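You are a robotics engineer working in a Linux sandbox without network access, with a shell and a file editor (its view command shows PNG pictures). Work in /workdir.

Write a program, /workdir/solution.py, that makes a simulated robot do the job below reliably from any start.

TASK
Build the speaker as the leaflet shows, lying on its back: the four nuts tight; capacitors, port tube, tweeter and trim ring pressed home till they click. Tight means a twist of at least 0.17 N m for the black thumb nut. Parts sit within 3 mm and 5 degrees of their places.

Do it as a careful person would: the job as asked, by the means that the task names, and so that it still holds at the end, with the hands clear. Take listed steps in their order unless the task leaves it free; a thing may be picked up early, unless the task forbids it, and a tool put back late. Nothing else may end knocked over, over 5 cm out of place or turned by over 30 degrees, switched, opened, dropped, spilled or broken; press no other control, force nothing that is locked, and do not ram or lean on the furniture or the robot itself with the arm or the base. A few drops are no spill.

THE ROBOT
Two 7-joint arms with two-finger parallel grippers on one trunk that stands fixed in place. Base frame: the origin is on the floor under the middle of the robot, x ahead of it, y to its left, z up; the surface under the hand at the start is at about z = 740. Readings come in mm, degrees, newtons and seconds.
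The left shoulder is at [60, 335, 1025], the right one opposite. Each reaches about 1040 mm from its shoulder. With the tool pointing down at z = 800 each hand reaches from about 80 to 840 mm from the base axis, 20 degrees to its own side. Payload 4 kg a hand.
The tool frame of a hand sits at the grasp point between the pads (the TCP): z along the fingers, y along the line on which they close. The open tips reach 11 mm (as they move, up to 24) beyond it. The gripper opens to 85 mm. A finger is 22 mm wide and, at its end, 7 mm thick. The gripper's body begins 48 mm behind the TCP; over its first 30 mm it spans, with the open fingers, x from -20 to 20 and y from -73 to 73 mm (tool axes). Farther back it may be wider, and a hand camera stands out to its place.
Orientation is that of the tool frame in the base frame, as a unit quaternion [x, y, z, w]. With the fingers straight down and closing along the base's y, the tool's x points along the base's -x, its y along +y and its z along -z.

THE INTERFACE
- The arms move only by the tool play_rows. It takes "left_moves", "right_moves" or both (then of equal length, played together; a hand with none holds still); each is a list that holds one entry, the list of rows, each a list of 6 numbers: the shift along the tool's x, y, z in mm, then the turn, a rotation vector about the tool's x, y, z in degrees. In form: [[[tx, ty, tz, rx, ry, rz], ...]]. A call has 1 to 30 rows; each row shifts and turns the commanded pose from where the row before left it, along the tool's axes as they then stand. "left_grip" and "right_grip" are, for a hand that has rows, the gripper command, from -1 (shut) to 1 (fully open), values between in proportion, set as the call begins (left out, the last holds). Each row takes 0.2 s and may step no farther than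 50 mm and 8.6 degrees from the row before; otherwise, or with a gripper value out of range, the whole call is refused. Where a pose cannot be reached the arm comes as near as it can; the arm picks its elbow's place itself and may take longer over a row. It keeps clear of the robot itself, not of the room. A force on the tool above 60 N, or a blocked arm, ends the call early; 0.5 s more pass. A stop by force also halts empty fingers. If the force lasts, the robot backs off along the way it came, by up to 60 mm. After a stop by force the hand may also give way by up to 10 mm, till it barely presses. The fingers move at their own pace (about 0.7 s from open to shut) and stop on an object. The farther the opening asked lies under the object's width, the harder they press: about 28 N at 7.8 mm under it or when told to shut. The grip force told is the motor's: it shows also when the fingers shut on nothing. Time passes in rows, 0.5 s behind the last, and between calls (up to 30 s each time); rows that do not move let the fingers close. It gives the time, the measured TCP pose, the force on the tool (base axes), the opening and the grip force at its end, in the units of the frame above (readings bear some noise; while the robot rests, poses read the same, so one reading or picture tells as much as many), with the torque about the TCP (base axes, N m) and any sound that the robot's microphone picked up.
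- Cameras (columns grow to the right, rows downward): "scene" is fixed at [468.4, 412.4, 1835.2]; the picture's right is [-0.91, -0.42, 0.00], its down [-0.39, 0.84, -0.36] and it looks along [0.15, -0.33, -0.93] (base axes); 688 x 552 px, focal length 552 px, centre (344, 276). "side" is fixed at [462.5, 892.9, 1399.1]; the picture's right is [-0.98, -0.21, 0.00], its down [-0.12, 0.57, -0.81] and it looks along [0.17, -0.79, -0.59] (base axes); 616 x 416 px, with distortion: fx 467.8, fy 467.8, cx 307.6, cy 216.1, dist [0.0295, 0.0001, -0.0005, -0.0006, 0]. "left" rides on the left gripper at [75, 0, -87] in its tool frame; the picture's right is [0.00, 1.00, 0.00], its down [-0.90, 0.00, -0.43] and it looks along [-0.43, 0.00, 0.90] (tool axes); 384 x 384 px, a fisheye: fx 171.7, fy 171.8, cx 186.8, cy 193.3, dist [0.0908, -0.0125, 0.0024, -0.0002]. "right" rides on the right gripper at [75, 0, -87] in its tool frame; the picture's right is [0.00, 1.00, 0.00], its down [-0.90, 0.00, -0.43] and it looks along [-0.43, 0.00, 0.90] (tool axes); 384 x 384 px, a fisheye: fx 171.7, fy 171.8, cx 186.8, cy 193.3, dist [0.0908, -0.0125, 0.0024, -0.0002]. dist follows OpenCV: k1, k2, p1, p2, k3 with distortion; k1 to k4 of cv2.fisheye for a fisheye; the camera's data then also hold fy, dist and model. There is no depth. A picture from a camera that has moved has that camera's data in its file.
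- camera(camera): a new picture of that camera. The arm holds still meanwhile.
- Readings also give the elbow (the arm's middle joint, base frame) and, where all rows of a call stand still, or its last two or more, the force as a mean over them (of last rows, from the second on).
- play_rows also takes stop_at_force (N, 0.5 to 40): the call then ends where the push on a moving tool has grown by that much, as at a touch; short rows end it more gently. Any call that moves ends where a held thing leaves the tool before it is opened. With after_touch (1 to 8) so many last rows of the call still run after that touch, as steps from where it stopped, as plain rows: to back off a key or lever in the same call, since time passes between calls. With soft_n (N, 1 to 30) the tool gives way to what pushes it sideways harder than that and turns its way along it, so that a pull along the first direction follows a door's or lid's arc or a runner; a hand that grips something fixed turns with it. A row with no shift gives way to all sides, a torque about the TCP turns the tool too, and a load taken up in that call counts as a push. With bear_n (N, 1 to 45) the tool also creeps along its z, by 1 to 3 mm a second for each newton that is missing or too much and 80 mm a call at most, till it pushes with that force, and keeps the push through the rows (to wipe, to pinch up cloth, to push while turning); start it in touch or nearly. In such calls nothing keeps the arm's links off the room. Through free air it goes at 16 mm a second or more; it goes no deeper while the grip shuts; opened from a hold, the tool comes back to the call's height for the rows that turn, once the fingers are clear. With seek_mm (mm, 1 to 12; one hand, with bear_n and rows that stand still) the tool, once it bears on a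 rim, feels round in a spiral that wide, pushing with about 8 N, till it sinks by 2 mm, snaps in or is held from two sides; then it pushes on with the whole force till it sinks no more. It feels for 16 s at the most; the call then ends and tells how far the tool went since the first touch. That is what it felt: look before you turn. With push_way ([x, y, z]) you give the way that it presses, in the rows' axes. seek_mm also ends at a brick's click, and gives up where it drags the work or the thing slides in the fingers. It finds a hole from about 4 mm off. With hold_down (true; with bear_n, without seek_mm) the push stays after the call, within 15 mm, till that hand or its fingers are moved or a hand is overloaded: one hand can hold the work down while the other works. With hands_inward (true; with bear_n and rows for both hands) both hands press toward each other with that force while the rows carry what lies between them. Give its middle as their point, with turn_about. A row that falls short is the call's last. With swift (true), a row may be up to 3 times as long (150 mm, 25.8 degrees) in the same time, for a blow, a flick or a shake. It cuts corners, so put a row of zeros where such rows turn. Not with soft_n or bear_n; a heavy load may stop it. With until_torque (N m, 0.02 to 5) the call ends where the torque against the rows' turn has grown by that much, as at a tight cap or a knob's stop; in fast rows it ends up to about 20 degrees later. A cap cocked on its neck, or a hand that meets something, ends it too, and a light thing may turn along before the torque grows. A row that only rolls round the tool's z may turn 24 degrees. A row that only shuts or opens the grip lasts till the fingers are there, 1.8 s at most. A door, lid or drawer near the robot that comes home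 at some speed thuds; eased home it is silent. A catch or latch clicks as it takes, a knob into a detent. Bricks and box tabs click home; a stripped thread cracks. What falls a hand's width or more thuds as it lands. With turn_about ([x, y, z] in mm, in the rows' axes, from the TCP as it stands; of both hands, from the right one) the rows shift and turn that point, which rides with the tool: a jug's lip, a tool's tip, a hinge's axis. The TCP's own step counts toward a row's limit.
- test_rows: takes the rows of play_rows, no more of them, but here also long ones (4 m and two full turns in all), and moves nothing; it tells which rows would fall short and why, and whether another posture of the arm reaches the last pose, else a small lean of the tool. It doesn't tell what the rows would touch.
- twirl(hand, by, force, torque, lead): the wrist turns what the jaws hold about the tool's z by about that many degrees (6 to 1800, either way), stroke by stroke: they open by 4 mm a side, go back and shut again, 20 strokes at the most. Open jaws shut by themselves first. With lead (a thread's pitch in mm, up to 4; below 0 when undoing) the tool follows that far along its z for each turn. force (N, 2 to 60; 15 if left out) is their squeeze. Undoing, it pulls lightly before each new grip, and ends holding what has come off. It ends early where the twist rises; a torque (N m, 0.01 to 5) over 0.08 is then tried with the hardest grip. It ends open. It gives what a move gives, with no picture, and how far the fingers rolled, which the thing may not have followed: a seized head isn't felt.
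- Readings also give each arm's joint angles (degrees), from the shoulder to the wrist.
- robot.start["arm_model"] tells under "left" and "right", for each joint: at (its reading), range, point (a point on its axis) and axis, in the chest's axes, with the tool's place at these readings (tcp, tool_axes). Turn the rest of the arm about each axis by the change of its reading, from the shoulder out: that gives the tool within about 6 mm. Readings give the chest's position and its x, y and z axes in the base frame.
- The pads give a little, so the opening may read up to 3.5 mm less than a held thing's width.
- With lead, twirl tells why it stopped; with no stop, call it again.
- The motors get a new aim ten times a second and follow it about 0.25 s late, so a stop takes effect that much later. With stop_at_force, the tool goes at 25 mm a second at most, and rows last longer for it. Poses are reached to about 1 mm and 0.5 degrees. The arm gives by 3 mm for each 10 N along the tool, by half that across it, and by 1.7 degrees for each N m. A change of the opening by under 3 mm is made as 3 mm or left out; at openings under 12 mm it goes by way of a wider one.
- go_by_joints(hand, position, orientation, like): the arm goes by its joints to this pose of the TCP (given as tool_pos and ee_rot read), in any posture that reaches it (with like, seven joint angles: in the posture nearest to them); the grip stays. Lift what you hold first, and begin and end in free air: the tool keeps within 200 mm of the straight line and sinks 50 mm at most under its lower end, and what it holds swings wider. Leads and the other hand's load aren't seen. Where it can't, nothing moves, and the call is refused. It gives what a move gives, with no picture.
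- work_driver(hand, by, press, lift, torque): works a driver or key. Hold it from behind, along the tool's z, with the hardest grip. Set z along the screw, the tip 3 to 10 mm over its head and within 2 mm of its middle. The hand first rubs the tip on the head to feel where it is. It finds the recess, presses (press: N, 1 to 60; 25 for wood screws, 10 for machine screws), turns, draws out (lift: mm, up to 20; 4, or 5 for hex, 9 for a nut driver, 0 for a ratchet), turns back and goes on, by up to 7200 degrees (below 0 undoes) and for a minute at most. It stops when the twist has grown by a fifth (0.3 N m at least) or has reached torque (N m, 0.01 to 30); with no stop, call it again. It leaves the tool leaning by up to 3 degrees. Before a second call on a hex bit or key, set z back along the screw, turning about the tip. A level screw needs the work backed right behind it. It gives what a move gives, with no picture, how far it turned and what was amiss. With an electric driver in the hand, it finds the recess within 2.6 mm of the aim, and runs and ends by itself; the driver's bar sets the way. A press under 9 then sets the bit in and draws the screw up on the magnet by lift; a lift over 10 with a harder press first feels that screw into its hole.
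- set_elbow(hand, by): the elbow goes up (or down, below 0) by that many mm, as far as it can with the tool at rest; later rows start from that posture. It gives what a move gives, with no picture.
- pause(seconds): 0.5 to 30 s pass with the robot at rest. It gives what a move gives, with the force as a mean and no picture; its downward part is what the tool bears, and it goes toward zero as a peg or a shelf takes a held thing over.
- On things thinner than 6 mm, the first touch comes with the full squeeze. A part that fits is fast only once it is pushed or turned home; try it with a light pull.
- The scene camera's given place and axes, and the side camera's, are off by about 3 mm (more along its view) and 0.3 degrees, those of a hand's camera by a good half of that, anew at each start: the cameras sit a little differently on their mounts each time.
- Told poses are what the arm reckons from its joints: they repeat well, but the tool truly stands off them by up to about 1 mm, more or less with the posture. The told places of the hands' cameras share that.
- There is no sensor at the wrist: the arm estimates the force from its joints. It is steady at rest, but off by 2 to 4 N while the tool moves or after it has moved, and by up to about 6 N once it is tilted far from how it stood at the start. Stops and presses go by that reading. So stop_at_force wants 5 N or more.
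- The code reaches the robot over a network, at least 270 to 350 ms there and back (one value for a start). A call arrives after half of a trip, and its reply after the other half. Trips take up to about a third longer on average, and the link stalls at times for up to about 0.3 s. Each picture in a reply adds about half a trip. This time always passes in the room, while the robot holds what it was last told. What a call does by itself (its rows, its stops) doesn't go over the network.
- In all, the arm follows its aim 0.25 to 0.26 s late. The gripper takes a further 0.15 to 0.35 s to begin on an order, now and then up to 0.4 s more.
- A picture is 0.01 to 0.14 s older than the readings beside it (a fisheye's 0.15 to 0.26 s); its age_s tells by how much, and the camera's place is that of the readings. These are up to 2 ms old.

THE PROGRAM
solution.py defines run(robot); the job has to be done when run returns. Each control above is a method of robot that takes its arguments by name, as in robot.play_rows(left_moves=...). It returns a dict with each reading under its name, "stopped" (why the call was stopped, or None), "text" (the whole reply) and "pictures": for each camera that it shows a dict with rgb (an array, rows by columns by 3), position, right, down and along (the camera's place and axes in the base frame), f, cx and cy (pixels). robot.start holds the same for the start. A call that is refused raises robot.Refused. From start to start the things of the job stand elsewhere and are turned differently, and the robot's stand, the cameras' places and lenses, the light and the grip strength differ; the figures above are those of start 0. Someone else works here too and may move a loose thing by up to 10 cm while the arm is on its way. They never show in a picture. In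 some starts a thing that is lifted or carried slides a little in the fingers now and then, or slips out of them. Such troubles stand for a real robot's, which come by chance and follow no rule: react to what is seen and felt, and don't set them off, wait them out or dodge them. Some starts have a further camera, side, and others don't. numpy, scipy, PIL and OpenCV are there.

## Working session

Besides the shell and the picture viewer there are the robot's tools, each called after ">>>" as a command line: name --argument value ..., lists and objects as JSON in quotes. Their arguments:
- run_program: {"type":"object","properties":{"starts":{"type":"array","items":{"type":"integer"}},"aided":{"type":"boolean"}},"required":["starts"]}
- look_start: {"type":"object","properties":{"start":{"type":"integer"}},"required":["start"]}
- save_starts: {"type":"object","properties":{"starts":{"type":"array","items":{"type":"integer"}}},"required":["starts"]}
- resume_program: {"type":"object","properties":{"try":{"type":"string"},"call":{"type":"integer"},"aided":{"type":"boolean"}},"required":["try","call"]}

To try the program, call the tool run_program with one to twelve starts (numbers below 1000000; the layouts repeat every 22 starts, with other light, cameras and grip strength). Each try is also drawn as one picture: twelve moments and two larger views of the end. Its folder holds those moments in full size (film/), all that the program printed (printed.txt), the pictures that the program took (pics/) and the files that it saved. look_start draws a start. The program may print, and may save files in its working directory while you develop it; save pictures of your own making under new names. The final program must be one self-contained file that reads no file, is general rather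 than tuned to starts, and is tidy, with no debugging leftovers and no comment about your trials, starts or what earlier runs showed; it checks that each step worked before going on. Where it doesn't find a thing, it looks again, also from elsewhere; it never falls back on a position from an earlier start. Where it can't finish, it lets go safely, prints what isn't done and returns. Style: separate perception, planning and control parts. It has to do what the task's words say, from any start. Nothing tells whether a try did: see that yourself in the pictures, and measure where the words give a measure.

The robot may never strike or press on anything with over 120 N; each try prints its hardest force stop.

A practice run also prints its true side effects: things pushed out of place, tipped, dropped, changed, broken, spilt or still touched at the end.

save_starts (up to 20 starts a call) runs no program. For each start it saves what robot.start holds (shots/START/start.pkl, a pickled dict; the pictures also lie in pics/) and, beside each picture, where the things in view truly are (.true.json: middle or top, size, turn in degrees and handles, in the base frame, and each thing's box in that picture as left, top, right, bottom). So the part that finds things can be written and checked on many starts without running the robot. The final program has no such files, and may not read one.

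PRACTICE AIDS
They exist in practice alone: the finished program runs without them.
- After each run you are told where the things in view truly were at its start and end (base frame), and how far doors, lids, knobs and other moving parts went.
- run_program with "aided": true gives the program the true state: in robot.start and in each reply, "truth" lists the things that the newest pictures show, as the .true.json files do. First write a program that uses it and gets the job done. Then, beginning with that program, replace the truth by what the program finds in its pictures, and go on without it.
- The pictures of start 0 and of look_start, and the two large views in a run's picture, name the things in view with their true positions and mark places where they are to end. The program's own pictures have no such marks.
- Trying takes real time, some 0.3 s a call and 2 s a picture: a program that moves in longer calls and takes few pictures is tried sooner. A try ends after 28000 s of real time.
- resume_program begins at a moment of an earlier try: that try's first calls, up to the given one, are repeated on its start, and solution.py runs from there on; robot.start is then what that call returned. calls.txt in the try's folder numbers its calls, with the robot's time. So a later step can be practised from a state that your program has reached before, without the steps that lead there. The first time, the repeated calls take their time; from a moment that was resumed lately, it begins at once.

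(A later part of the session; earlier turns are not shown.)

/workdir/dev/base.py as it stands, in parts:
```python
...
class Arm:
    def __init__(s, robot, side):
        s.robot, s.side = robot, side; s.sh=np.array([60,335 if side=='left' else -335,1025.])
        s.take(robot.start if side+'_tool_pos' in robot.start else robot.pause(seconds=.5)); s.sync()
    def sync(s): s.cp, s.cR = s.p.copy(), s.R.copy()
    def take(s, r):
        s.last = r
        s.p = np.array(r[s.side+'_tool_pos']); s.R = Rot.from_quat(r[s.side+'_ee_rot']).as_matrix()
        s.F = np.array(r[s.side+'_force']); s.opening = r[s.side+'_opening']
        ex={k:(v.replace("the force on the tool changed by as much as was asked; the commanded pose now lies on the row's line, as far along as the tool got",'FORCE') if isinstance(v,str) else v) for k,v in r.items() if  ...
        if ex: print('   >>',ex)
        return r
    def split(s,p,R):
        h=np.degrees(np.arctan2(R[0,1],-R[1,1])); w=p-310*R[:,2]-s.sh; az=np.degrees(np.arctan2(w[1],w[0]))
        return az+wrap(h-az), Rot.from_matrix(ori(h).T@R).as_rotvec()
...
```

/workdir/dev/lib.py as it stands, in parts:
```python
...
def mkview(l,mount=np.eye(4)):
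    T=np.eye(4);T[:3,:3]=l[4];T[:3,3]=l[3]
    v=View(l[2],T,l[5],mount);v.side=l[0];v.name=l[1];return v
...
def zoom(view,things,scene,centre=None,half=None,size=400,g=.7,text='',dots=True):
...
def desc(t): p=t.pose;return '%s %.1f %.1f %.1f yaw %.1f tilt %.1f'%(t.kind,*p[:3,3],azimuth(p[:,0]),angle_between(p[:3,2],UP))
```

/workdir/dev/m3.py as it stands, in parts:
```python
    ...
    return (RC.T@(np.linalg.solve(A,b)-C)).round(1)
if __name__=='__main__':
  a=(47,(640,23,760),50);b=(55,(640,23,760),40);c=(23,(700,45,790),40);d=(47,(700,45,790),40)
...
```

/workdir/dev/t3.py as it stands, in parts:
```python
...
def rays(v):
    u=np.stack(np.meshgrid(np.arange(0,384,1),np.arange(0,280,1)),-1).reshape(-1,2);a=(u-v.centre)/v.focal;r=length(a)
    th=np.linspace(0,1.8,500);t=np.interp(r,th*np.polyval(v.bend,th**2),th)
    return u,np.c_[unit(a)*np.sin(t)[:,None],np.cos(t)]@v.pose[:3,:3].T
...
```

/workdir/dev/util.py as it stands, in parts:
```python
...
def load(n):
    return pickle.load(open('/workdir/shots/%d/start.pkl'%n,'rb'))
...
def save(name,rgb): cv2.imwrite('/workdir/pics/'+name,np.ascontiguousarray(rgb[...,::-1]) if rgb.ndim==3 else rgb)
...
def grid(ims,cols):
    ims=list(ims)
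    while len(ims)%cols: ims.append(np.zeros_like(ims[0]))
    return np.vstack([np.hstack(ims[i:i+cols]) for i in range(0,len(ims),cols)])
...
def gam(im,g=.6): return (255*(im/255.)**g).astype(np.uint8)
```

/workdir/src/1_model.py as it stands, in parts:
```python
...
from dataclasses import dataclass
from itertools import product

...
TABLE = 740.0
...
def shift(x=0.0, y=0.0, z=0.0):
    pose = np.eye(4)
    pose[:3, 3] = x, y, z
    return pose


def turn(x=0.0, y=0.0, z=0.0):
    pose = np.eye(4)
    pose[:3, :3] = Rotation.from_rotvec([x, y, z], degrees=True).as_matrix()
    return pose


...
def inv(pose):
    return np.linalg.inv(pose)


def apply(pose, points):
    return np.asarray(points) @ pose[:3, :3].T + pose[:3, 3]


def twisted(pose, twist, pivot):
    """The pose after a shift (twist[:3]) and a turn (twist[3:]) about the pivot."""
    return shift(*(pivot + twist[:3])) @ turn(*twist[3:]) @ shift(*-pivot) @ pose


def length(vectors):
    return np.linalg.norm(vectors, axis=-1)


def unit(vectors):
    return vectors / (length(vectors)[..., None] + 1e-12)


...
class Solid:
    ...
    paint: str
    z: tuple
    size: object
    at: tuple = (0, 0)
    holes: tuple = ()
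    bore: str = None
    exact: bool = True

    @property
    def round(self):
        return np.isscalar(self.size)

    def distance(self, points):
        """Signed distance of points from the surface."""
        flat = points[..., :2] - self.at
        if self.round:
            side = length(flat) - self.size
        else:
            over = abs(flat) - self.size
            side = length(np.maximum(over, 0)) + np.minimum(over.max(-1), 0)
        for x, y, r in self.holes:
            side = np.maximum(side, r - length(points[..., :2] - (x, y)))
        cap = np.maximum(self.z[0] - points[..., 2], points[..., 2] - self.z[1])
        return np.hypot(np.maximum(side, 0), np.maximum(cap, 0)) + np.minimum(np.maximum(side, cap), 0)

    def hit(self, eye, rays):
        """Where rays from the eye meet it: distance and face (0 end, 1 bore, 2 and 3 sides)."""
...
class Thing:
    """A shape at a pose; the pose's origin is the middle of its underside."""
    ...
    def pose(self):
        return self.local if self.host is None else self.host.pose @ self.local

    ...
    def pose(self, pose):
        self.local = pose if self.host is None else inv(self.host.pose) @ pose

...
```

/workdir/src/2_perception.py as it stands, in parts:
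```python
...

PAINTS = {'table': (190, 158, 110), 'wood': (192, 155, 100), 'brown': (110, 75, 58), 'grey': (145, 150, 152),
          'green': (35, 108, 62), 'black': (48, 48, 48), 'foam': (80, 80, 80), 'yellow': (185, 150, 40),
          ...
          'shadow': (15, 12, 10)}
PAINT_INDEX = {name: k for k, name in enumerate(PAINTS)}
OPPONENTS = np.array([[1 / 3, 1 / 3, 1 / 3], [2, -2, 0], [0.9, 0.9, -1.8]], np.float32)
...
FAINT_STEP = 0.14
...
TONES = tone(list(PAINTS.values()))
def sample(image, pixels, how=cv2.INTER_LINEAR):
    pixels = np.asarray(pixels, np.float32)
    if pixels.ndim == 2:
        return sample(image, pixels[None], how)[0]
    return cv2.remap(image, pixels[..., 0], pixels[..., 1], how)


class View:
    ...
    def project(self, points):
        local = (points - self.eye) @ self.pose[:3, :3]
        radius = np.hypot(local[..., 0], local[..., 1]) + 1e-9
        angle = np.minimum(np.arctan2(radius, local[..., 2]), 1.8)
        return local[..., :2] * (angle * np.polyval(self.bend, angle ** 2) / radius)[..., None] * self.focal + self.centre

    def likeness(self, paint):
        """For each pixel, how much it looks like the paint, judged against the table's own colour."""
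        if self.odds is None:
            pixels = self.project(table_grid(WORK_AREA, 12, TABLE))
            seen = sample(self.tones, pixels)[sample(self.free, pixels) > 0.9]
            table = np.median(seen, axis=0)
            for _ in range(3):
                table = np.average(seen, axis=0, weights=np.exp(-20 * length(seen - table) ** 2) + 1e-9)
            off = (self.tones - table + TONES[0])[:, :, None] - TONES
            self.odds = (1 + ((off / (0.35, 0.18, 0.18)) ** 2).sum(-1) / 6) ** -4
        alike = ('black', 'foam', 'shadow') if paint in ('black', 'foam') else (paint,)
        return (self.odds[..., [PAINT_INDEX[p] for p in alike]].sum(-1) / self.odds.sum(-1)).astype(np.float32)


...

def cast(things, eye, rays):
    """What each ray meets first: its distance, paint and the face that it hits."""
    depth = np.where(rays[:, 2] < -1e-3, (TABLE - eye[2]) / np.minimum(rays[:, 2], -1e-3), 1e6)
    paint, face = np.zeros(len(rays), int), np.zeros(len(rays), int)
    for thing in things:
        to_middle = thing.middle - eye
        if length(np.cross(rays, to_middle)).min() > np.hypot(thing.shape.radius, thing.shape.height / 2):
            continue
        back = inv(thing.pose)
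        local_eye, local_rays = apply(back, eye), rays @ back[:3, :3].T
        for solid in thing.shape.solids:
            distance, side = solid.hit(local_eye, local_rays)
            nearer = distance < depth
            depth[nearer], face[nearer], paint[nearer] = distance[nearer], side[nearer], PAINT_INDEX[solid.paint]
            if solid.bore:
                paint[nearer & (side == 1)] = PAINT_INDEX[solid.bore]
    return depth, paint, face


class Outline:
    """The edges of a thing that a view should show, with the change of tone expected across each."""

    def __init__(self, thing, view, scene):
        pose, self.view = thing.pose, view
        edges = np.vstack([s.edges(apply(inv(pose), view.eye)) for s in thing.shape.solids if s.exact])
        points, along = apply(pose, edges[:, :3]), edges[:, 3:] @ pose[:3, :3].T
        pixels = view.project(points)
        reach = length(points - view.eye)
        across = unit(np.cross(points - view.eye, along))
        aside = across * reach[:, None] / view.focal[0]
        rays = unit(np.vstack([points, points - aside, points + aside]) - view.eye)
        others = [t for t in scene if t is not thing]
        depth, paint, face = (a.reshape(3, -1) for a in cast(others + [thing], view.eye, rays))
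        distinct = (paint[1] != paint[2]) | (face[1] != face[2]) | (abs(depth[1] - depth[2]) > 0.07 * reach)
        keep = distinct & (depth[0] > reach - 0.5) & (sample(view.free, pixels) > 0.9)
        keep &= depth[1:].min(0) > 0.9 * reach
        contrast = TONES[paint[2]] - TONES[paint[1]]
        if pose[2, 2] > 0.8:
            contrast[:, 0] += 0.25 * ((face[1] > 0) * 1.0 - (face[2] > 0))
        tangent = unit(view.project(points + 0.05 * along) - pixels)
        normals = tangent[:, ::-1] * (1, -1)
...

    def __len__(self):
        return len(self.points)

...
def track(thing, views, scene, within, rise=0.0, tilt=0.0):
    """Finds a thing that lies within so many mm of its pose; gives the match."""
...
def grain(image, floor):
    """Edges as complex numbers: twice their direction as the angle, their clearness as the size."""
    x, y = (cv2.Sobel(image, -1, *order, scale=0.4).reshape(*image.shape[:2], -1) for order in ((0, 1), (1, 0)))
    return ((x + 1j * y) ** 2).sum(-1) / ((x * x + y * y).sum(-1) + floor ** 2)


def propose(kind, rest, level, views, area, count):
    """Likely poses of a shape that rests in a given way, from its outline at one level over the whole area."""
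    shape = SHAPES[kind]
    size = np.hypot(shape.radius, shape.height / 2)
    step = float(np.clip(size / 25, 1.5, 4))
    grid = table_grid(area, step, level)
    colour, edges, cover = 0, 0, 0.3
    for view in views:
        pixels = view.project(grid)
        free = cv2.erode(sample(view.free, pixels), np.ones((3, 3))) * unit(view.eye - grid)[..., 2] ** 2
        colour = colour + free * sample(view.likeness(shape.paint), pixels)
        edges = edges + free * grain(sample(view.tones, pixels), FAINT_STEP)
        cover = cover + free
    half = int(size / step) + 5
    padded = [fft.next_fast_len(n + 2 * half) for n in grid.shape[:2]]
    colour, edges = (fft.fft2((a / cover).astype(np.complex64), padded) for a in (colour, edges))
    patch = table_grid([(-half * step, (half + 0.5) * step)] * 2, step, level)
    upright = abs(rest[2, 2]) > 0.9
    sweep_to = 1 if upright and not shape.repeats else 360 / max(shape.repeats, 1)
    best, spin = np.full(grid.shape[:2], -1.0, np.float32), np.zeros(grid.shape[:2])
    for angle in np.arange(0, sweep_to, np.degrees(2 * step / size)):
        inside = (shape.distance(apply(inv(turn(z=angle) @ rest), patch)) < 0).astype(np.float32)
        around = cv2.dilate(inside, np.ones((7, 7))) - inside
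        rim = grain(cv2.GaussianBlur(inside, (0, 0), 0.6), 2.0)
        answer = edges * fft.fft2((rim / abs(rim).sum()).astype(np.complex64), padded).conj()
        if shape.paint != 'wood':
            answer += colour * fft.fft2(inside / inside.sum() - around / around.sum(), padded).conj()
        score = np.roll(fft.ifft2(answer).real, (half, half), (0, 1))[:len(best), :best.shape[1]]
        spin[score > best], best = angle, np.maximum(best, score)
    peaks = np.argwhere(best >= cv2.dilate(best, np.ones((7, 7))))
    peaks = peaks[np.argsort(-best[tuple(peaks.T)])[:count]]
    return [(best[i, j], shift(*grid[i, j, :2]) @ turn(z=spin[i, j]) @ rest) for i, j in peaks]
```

View /workdir/pics/a.png

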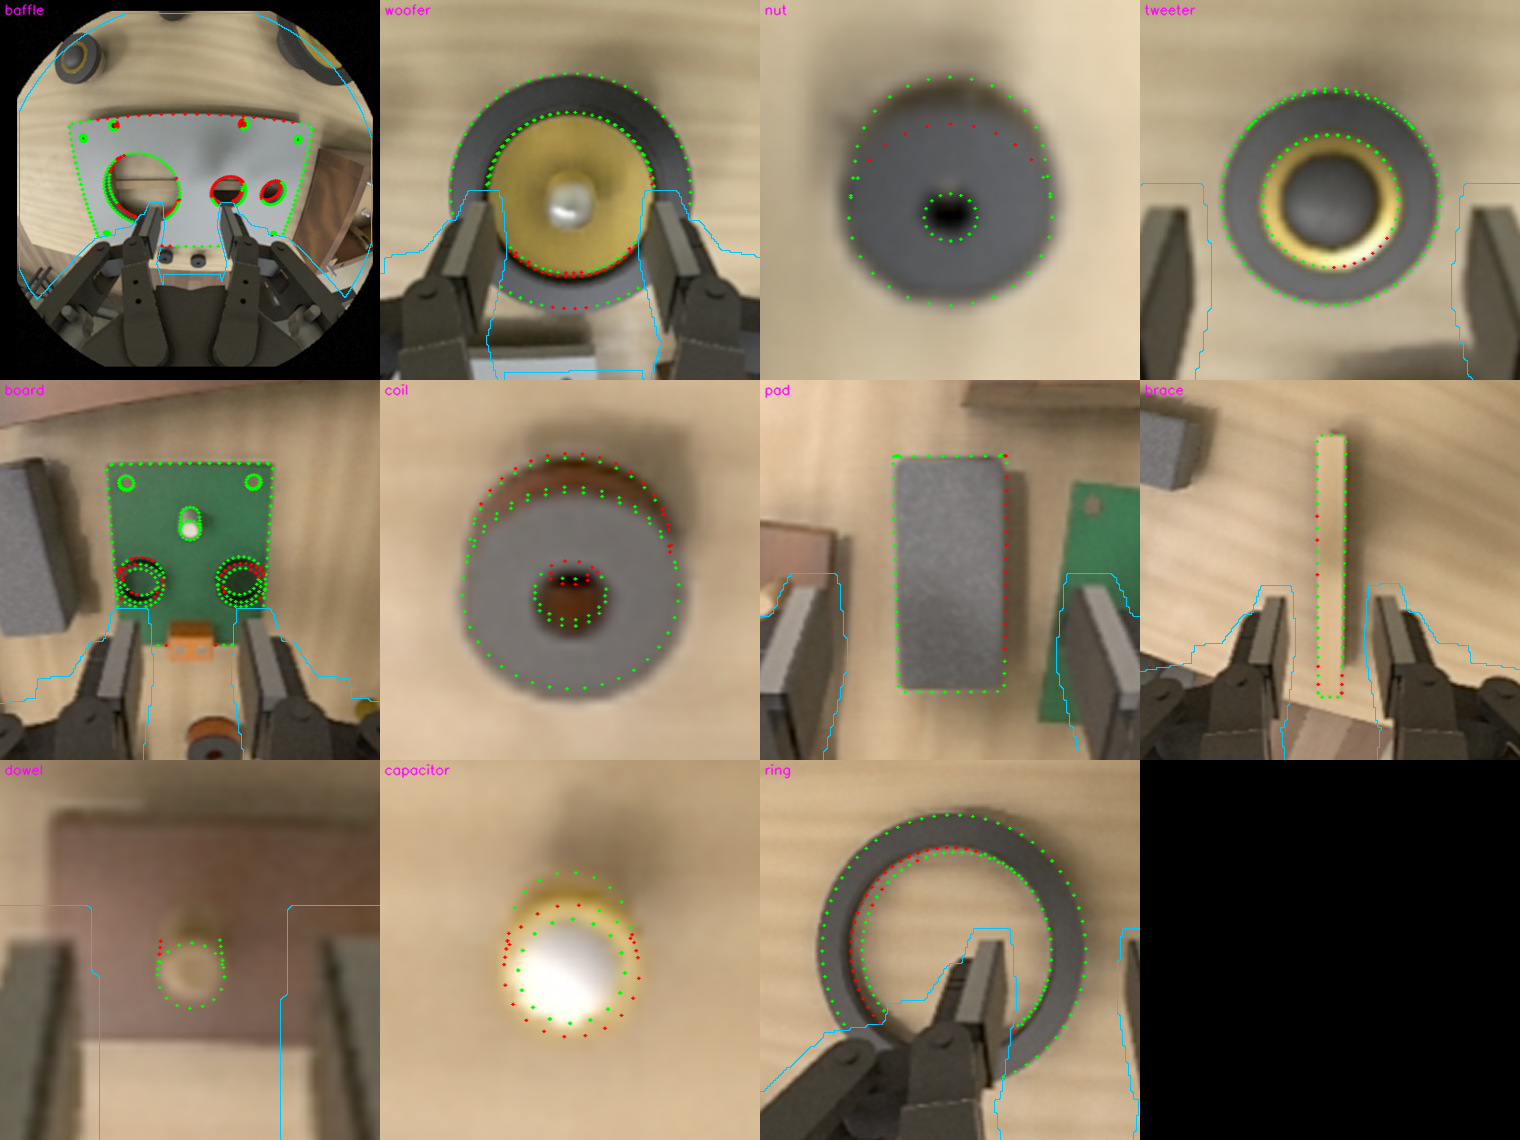

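```bash
cd /workdir/src; python3 - <<'E'
s=open('2_perception.py').read()
a=s.index("PAINTS = {");b=s.index("PAINT_INDEX")
s=s[:a]+'''PAINTS = {'table': (190, 158, 110), 'wood': (190, 153, 104), 'brown': (128, 94, 74), 'grey': (168, 168, 159),
          'green': (44, 100, 61), 'black': (57, 54, 50), 'foam': (100, 99, 97), 'yellow': (175, 138, 42),
          'orange': (205, 115, 52), 'copper': (140, 80, 48), 'white': (235, 230, 206), 'metal': (185, 180, 160),
          'shadow': (35, 30, 28)}
SIDE_TONE = np.array([-0.55, 0.15, 0.3])
'''+s[b:]
a=s.index("def cast(");b=s.index("    def __len__")
s=s[:a]+'''def cast(things, eye, rays):
    """What each ray meets first: its distance and the tone that it should have there."""
    depth = (TABLE - eye[2]) / np.minimum(rays[:, 2], -1e-3)
    tones = np.tile(TONES[0], (len(rays), 1))
    for thing in things:
        if length(np.cross(rays, thing.middle - eye)).min(initial=1e9) > thing.shape.size:
            continue
        back = inv(thing.pose)
        local_eye, local_rays = apply(back, eye), rays @ back[:3, :3].T
        for solid in thing.shape.solids:
            distance, face = solid.hit(local_eye, local_rays)
            nearer = distance < depth
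            rise = abs(back[:3, 2])
            rise = np.array([rise[2], 0, *([length(rise[:2])] * 2 if solid.round else rise[:2])])
            paints = [PAINT_INDEX[p] for p in (solid.paint, solid.bore or solid.paint, solid.paint, solid.paint)]
            depth[nearer] = distance[nearer]
            tones[nearer] = (TONES[paints] + np.outer(1 - rise, SIDE_TONE))[face[nearer]]
    return depth, tones


class Outline:
    """The edges of a thing that a view should show, with the change of tone expected across each."""
    PROBES = np.arange(-1.75, 1.8, 0.5)

    def __init__(self, thing, view, scene):
        pose, eye, self.view = thing.pose, view.eye, view
        scene = [thing] + [t for t in scene if t is not thing]
        edges = np.vstack([s.edges(apply(inv(pose), eye)) for s in thing.shape.solids if s.exact])
        points, along = apply(pose, edges[:, :3]), edges[:, 3:] @ pose[:3, :3].T
        shown = cast(scene, eye, unit(points - eye))[0] > length(points - eye) - 0.3
        shown &= sample(view.free, view.project(points)) > 0.9
        points, along = points[shown], along[shown]
        pixels, reach = view.project(points), length(points - eye)
        across = unit(np.cross(points - eye, along))
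        normals = unit(view.project(points + 0.05 * along) - pixels)[:, ::-1] * (1, -1)
        gain = ((view.project(points + 0.05 * across) - pixels) * normals).sum(1, keepdims=True) / 0.05
        normals, gain = normals * np.sign(gain), abs(gain) + 1e-6
        probes = points + self.PROBES[:, None, None] * across / gain
        depth, tones = cast(scene, eye, unit(probes - eye).reshape(-1, 3))
        steps = np.diff(tones.reshape(probes.shape), axis=0)
        places = self.PROBES[1:, None] - 0.25
        blend = np.exp(-0.5 * (places / 1.3) ** 2)
        contrast = (steps * blend[..., None]).sum(0)
        shares = np.maximum((steps * unit(contrast)).sum(-1), 0) * blend
        keep = (shares[len(shares) // 2] > np.maximum(0.05, 0.35 * shares.sum(0)))
        keep &= depth.reshape(probes.shape[:2])[2:-2].min(0) > 0.9 * reach
        pull = (shares * places).sum(0) / (shares.sum(0) + 1e-9)
        self.points, self.pixels = points[keep], (pixels + pull[:, None] * normals)[keep]
        self.normals, self.gain, self.contrast = normals[keep], (across * gain)[keep], unit(contrast)[keep]
        self.doubt = np.interp(length(contrast), [0.2, 0.7, 1.1], [0.9, 0.4, 0.2])[keep]

'''+s[b:]
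s=s.replace("    size = np.hypot(shape.radius, shape.height / 2)\n","    size = shape.size\n")
s=s.replace('''        colour = colour + free * sample(view.likeness(shape.paint), pixels)
        edges = edges + free * grain(sample(view.tones, pixels), FAINT_STEP)
''','''        likeness = sample(view.likeness(shape.paint), pixels)
        colour = colour + free * likeness
        edges = edges + free * grain(sample(view.tones, pixels), FAINT_STEP) * cv2.dilate(likeness, np.ones((3, 3)))
''')
s=s.replace('''        if shape.paint != 'wood':
            answer += colour * fft.fft2(inside / inside.sum() - around / around.sum(), padded).conj()
''','''        answer += colour * fft.fft2(inside / inside.sum() - (shape.paint != 'wood') * around / around.sum(), padded).conj()
''')
s=s.replace("        alike = ('black', 'foam', 'shadow') if paint in ('black', 'foam') else (paint,)\n","        alike = next((group for group in LOOK_ALIKES if paint in group), (paint,))\n")
s=s.replace("PAINT_INDEX =","LOOK_ALIKES = (('black', 'foam', 'shadow'), ('wood', 'table'))\nPAINT_INDEX =",1)
s=s.replace('''            off = (self.tones - table + TONES[0])[:, :, None] - TONES
            self.odds = (1 + ((off / (0.35, 0.18, 0.18)) ** 2).sum(-1) / 6) ** -4
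''','''            off = (self.tones - table + TONES[0])[:, :, None] - TONES
            self.odds = sum(weight * (1 + length((off - shade * SIDE_TONE) / (0.6, 0.35, 0.4)) ** 2) ** -4
                            for shade, weight in ((0, 1), (1, 0.5)))
''')
open('2_perception.py','w').write(s)
s=open('1_model.py').read()
s=s.replace('''    def distance(self, points):
        return np.min(''','''    @cached_property
    def size(self):
        return np.hypot(self.radius, self.height / 2)

    def distance(self, points):
        return np.min(''').replace("    @property\n    def height","    @cached_property\n    def height").replace("    @property\n    def radius","    @cached_property\n    def radius").replace("from itertools","from functools import cached_property\nfrom itertools")
open('1_model.py','w').write(s)
E
cd ../dev; sed -i 's/print(n,.%.1fs.%(time.time()-t0),. | ..join(out))/print(n,"%.1fs"%(time.time()-t0)," | ".join(o.split(" e")[0] if "brace" not in o else o for o in out))/' t2.py; python3 t2.py 1,2,3,4,5,6,9,14
cat > t4.py <<'E'
from lib import *
from util import loadpic
M0={'left':twisted(np.eye(4),np.array([.83,2.31,-1.69,-.18,-.13,-.04]),np.zeros(3)),'right':twisted(np.eye(4),np.array([-.82,-1.1,4.0,-.1,.05,-.02]),np.zeros(3))}
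def views0():
    V=[]
    for s,r,pic in pickle.load(open('../runs/005_start0/log.pkl','rb')):
        v=mkview((s,'',pic,r[s+'_tool_pos'],Rotation.from_quat(r[s+'_ee_rot']).as_matrix(),r[s+'_opening']),M0[s]);V.append(v)
    return V
if __name__=='__main__':
    V=views0()
    ims=[]
    for i,v in enumerate(V):
        im=gam(cv2.resize(v.rgb[:280],None,fx=.5,fy=.5,interpolation=cv2.INTER_AREA),.7);cv2.putText(im,str(i),(3,15),0,.5,(255,0,0),2);ims.append(im)
    save('b.png',grid(ims,8))
E
python3 t4.py
```

```text
1 10.4s cabinet 0.60/0.37 0.21/0.13 | baffle 0.51/0.58 0.16/0.19 | woofer 0.73/1.16 0.59/1.00 | ring 0.79/1.32 0.46/0.23 | board 0.63/0.50 0.13/0.09 | holder 0.29/0.35 0.19/0.44 | pad 0.66/0.83 0.24/0.59 | tweeter 0.84/0.94 0.29/0.76 | port 0.82/1.30 0.48/0.56 | coil 0.52/1.09 0.44/0.64 | nut 0.81/0.74 0.45/0.68 | capacitor 0.56/0.26 0.14/0.06 | brace 0.72/1.31 0.35/1.08 e1.0
2 9.6s cabinet 0.65/0.35 0.23/0.15 | baffle 0.52/0.59 0.14/0.18 | woofer 0.75/1.03 0.60/0.95 | ring 0.76/1.23 0.48/0.25 | board 0.60/0.57 0.13/0.09 | holder 0.68/0.32 0.33/0.44 | pad 0.66/0.69 0.25/0.72 | tweeter 0.91/1.04 0.26/0.64 | port 0.76/1.03 0.47/0.56 | coil 0.52/0.97 0.46/0.64 | nut 0.85/0.67 0.43/0.65 | capacitor 0.14/0.00 0.00/0.00 | brace 0.70/1.31 0.34/1.00 e0.8
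3 9.7s cabinet 0.58/0.37 0.23/0.11 | baffle 0.50/0.56 0.17/0.21 | woofer 0.80/1.24 0.51/0.89 | ring 0.76/1.15 0.47/0.24 | board 0.63/0.51 0.14/0.18 | holder 0.70/0.33 0.20/0.36 | pad 0.70/0.77 0.23/0.70 | tweeter 0.86/0.94 0.26/0.50 | port 0.84/0.87 0.47/0.61 | coil 0.53/1.03 0.42/0.72 | nut 0.80/0.84 0.37/0.72 | capacitor 0.74/0.04 0.17/0.29 | brace 0.73/1.34 0.42/1.13 e0.7
4 9.9s cabinet 0.71/0.34 0.22/0.11 | baffle 0.49/0.55 0.17/0.20 | woofer 0.79/1.23 0.51/0.62 | ring 0.81/0.82 0.45/0.23 | board 0.63/0.61 0.13/0.18 | holder 0.63/0.27 0.28/0.32 | pad 0.63/0.76 0.30/0.55 | tweeter 0.86/0.88 0.26/0.72 | port 0.86/1.36 0.41/0.57 | coil 0.51/1.00 0.41/0.72 | nut 0.77/0.79 0.34/0.71 | capacitor 0.49/0.17 0.04/0.10 | brace 0.63/1.32 0.37/1.08 e1.5
5 9.6s cabinet 0.64/0.38 0.23/0.16 | baffle 0.52/0.58 0.17/0.20 | woofer 0.74/1.18 0.59/1.00 | ring 0.77/1.31 0.47/0.22 | board 0.65/0.62 0.14/0.24 | holder 0.67/0.35 0.30/0.33 | pad 0.71/0.73 0.23/0.59 | tweeter 0.90/0.85 0.32/0.75 | port 0.81/1.25 0.47/0.56 | coil 0.51/1.01 0.38/0.66 | nut 0.75/0.75 0.39/0.70 | capacitor 0.55/0.37 0.22/0.00 | brace 0.73/1.29 0.43/1.13 e1.7
6 9.3s cabinet 0.68/0.37 0.20/0.12 | baffle 0.52/0.53 0.20/0.18 | woofer 0.74/1.05 0.58/0.95 | ring 0.77/1.26 0.47/0.22 | board 0.60/0.47 0.09/0.09 | holder 0.28/0.42 0.25/0.36 | pad 0.53/0.73 0.26/0.54 | tweeter 0.90/0.85 0.28/0.70 | port 0.85/1.29 0.40/0.50 | coil 0.46/0.92 0.38/0.64 | nut 0.76/0.54 0.38/0.69 | capacitor 0.14/0.07 0.00/0.00 | brace 0.73/1.29 0.31/1.32 e1.2
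9 9.6s cabinet 0.61/0.35 0.23/0.11 | baffle 0.52/0.59 0.16/0.20 | woofer 0.74/1.20 0.57/0.73 | ring 0.78/0.96 0.45/0.20 | board 0.28/0.45 0.19/0.23 | holder 0.65/0.34 0.31/0.34 | pad 0.71/0.69 0.25/0.67 | tweeter 0.85/0.83 0.35/0.73 | port 0.79/1.16 0.48/0.52 | coil 0.51/1.08 0.41/0.63 | nut 0.75/0.78 0.43/0.70 | capacitor 0.51/0.11 0.13/0.06 | brace 0.68/1.34 0.43/1.10 e0.8
14 9.5s cabinet 0.60/0.40 0.21/0.14 | baffle 0.50/0.58 0.17/0.19 | woofer 0.78/1.22 0.56/0.98 | ring 0.76/1.29 0.47/0.22 | board 0.62/0.59 0.16/0.21 | holder 0.28/0.43 0.34/0.30 | pad 0.70/0.74 0.25/0.70 | tweeter 0.92/0.96 0.27/0.50 | port 0.81/0.84 0.46/0.55 | coil 0.54/1.06 0.41/0.65 | nut 0.81/0.75 0.48/0.69 | capacitor 0.58/0.09 0.00/0.00 | brace 0.75/1.32 0.34/1.11 e1.9
```

View /workdir/pics/b.png

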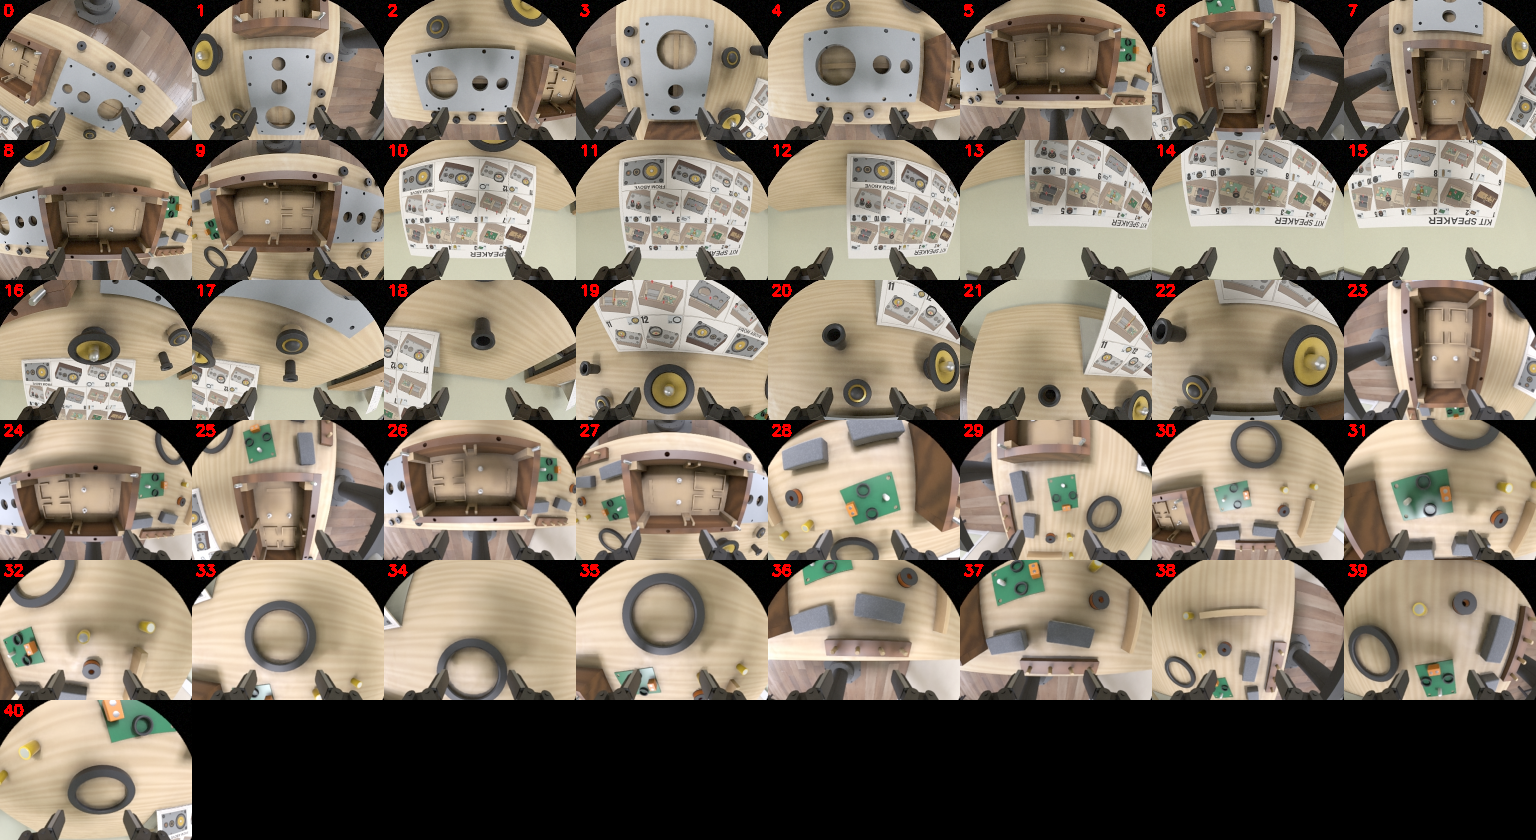

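```bash
cd /workdir/dev; cat > t5.py <<'E'
from t4 import *
V=views0()
P={'cabinet':(638.8,46.3,740,-89.1),'baffle':(645,336,754,-90),'board':(686,-166,740,-79),'coil':(650,-307,740,0),'pad':(589,-258,740,-98),'brace':(626,-386,740,-89),'holder':(522,-244,740,-91),'dowel':(522,-224,744,0),'woofer':(830,198,740,0),'capacitor':(709,-297,740,0),'nut':(523,221,740,0),'tweeter':(781,387,740,0),'port':(879.4,425.7,740,0),'ring':(817.9,-226,740,0)}
S={k:Thing(k,shift(*p[:3])@turn(z=p[3])) for k,p in P.items()};scene=list(S.values())
def best(t,n):
    c=[v for v in V if sample(v.free,v.project(t.middle)[None])[0]>.9]
    return sorted(c,key=lambda v:length(v.eye-t.middle))[:n]
if __name__=='__main__':
    ims=[]
    for k in sys.argv[1].split(','):
        t=S[k];vs=best(t,8);m=track(t,vs,scene,3);print(desc(t),m)
        vs=sorted(vs[:6],key=lambda v:unit(v.eye-t.middle)[2])
        ims+=[zoom(v,[t],scene,size=380,g=.55,text=k+str(V.index(v))) for v in vs[:3]+vs[-1:]]
    save('a.png',grid(ims,4))
E
python3 t5.py woofer,tweeter,port,ring
```

```text
woofer 829.2 199.9 740.0 yaw 0.0 tilt 0.0 0.6736067035149409
tweeter 777.4 385.9 740.0 yaw 0.0 tilt 0.0 0.8481228058587714
port 879.0 425.5 740.0 yaw 0.0 tilt 0.0 0.7691391223126308
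ring 816.8 -224.8 740.0 yaw 0.0 tilt 0.0 0.7000770148821485
```

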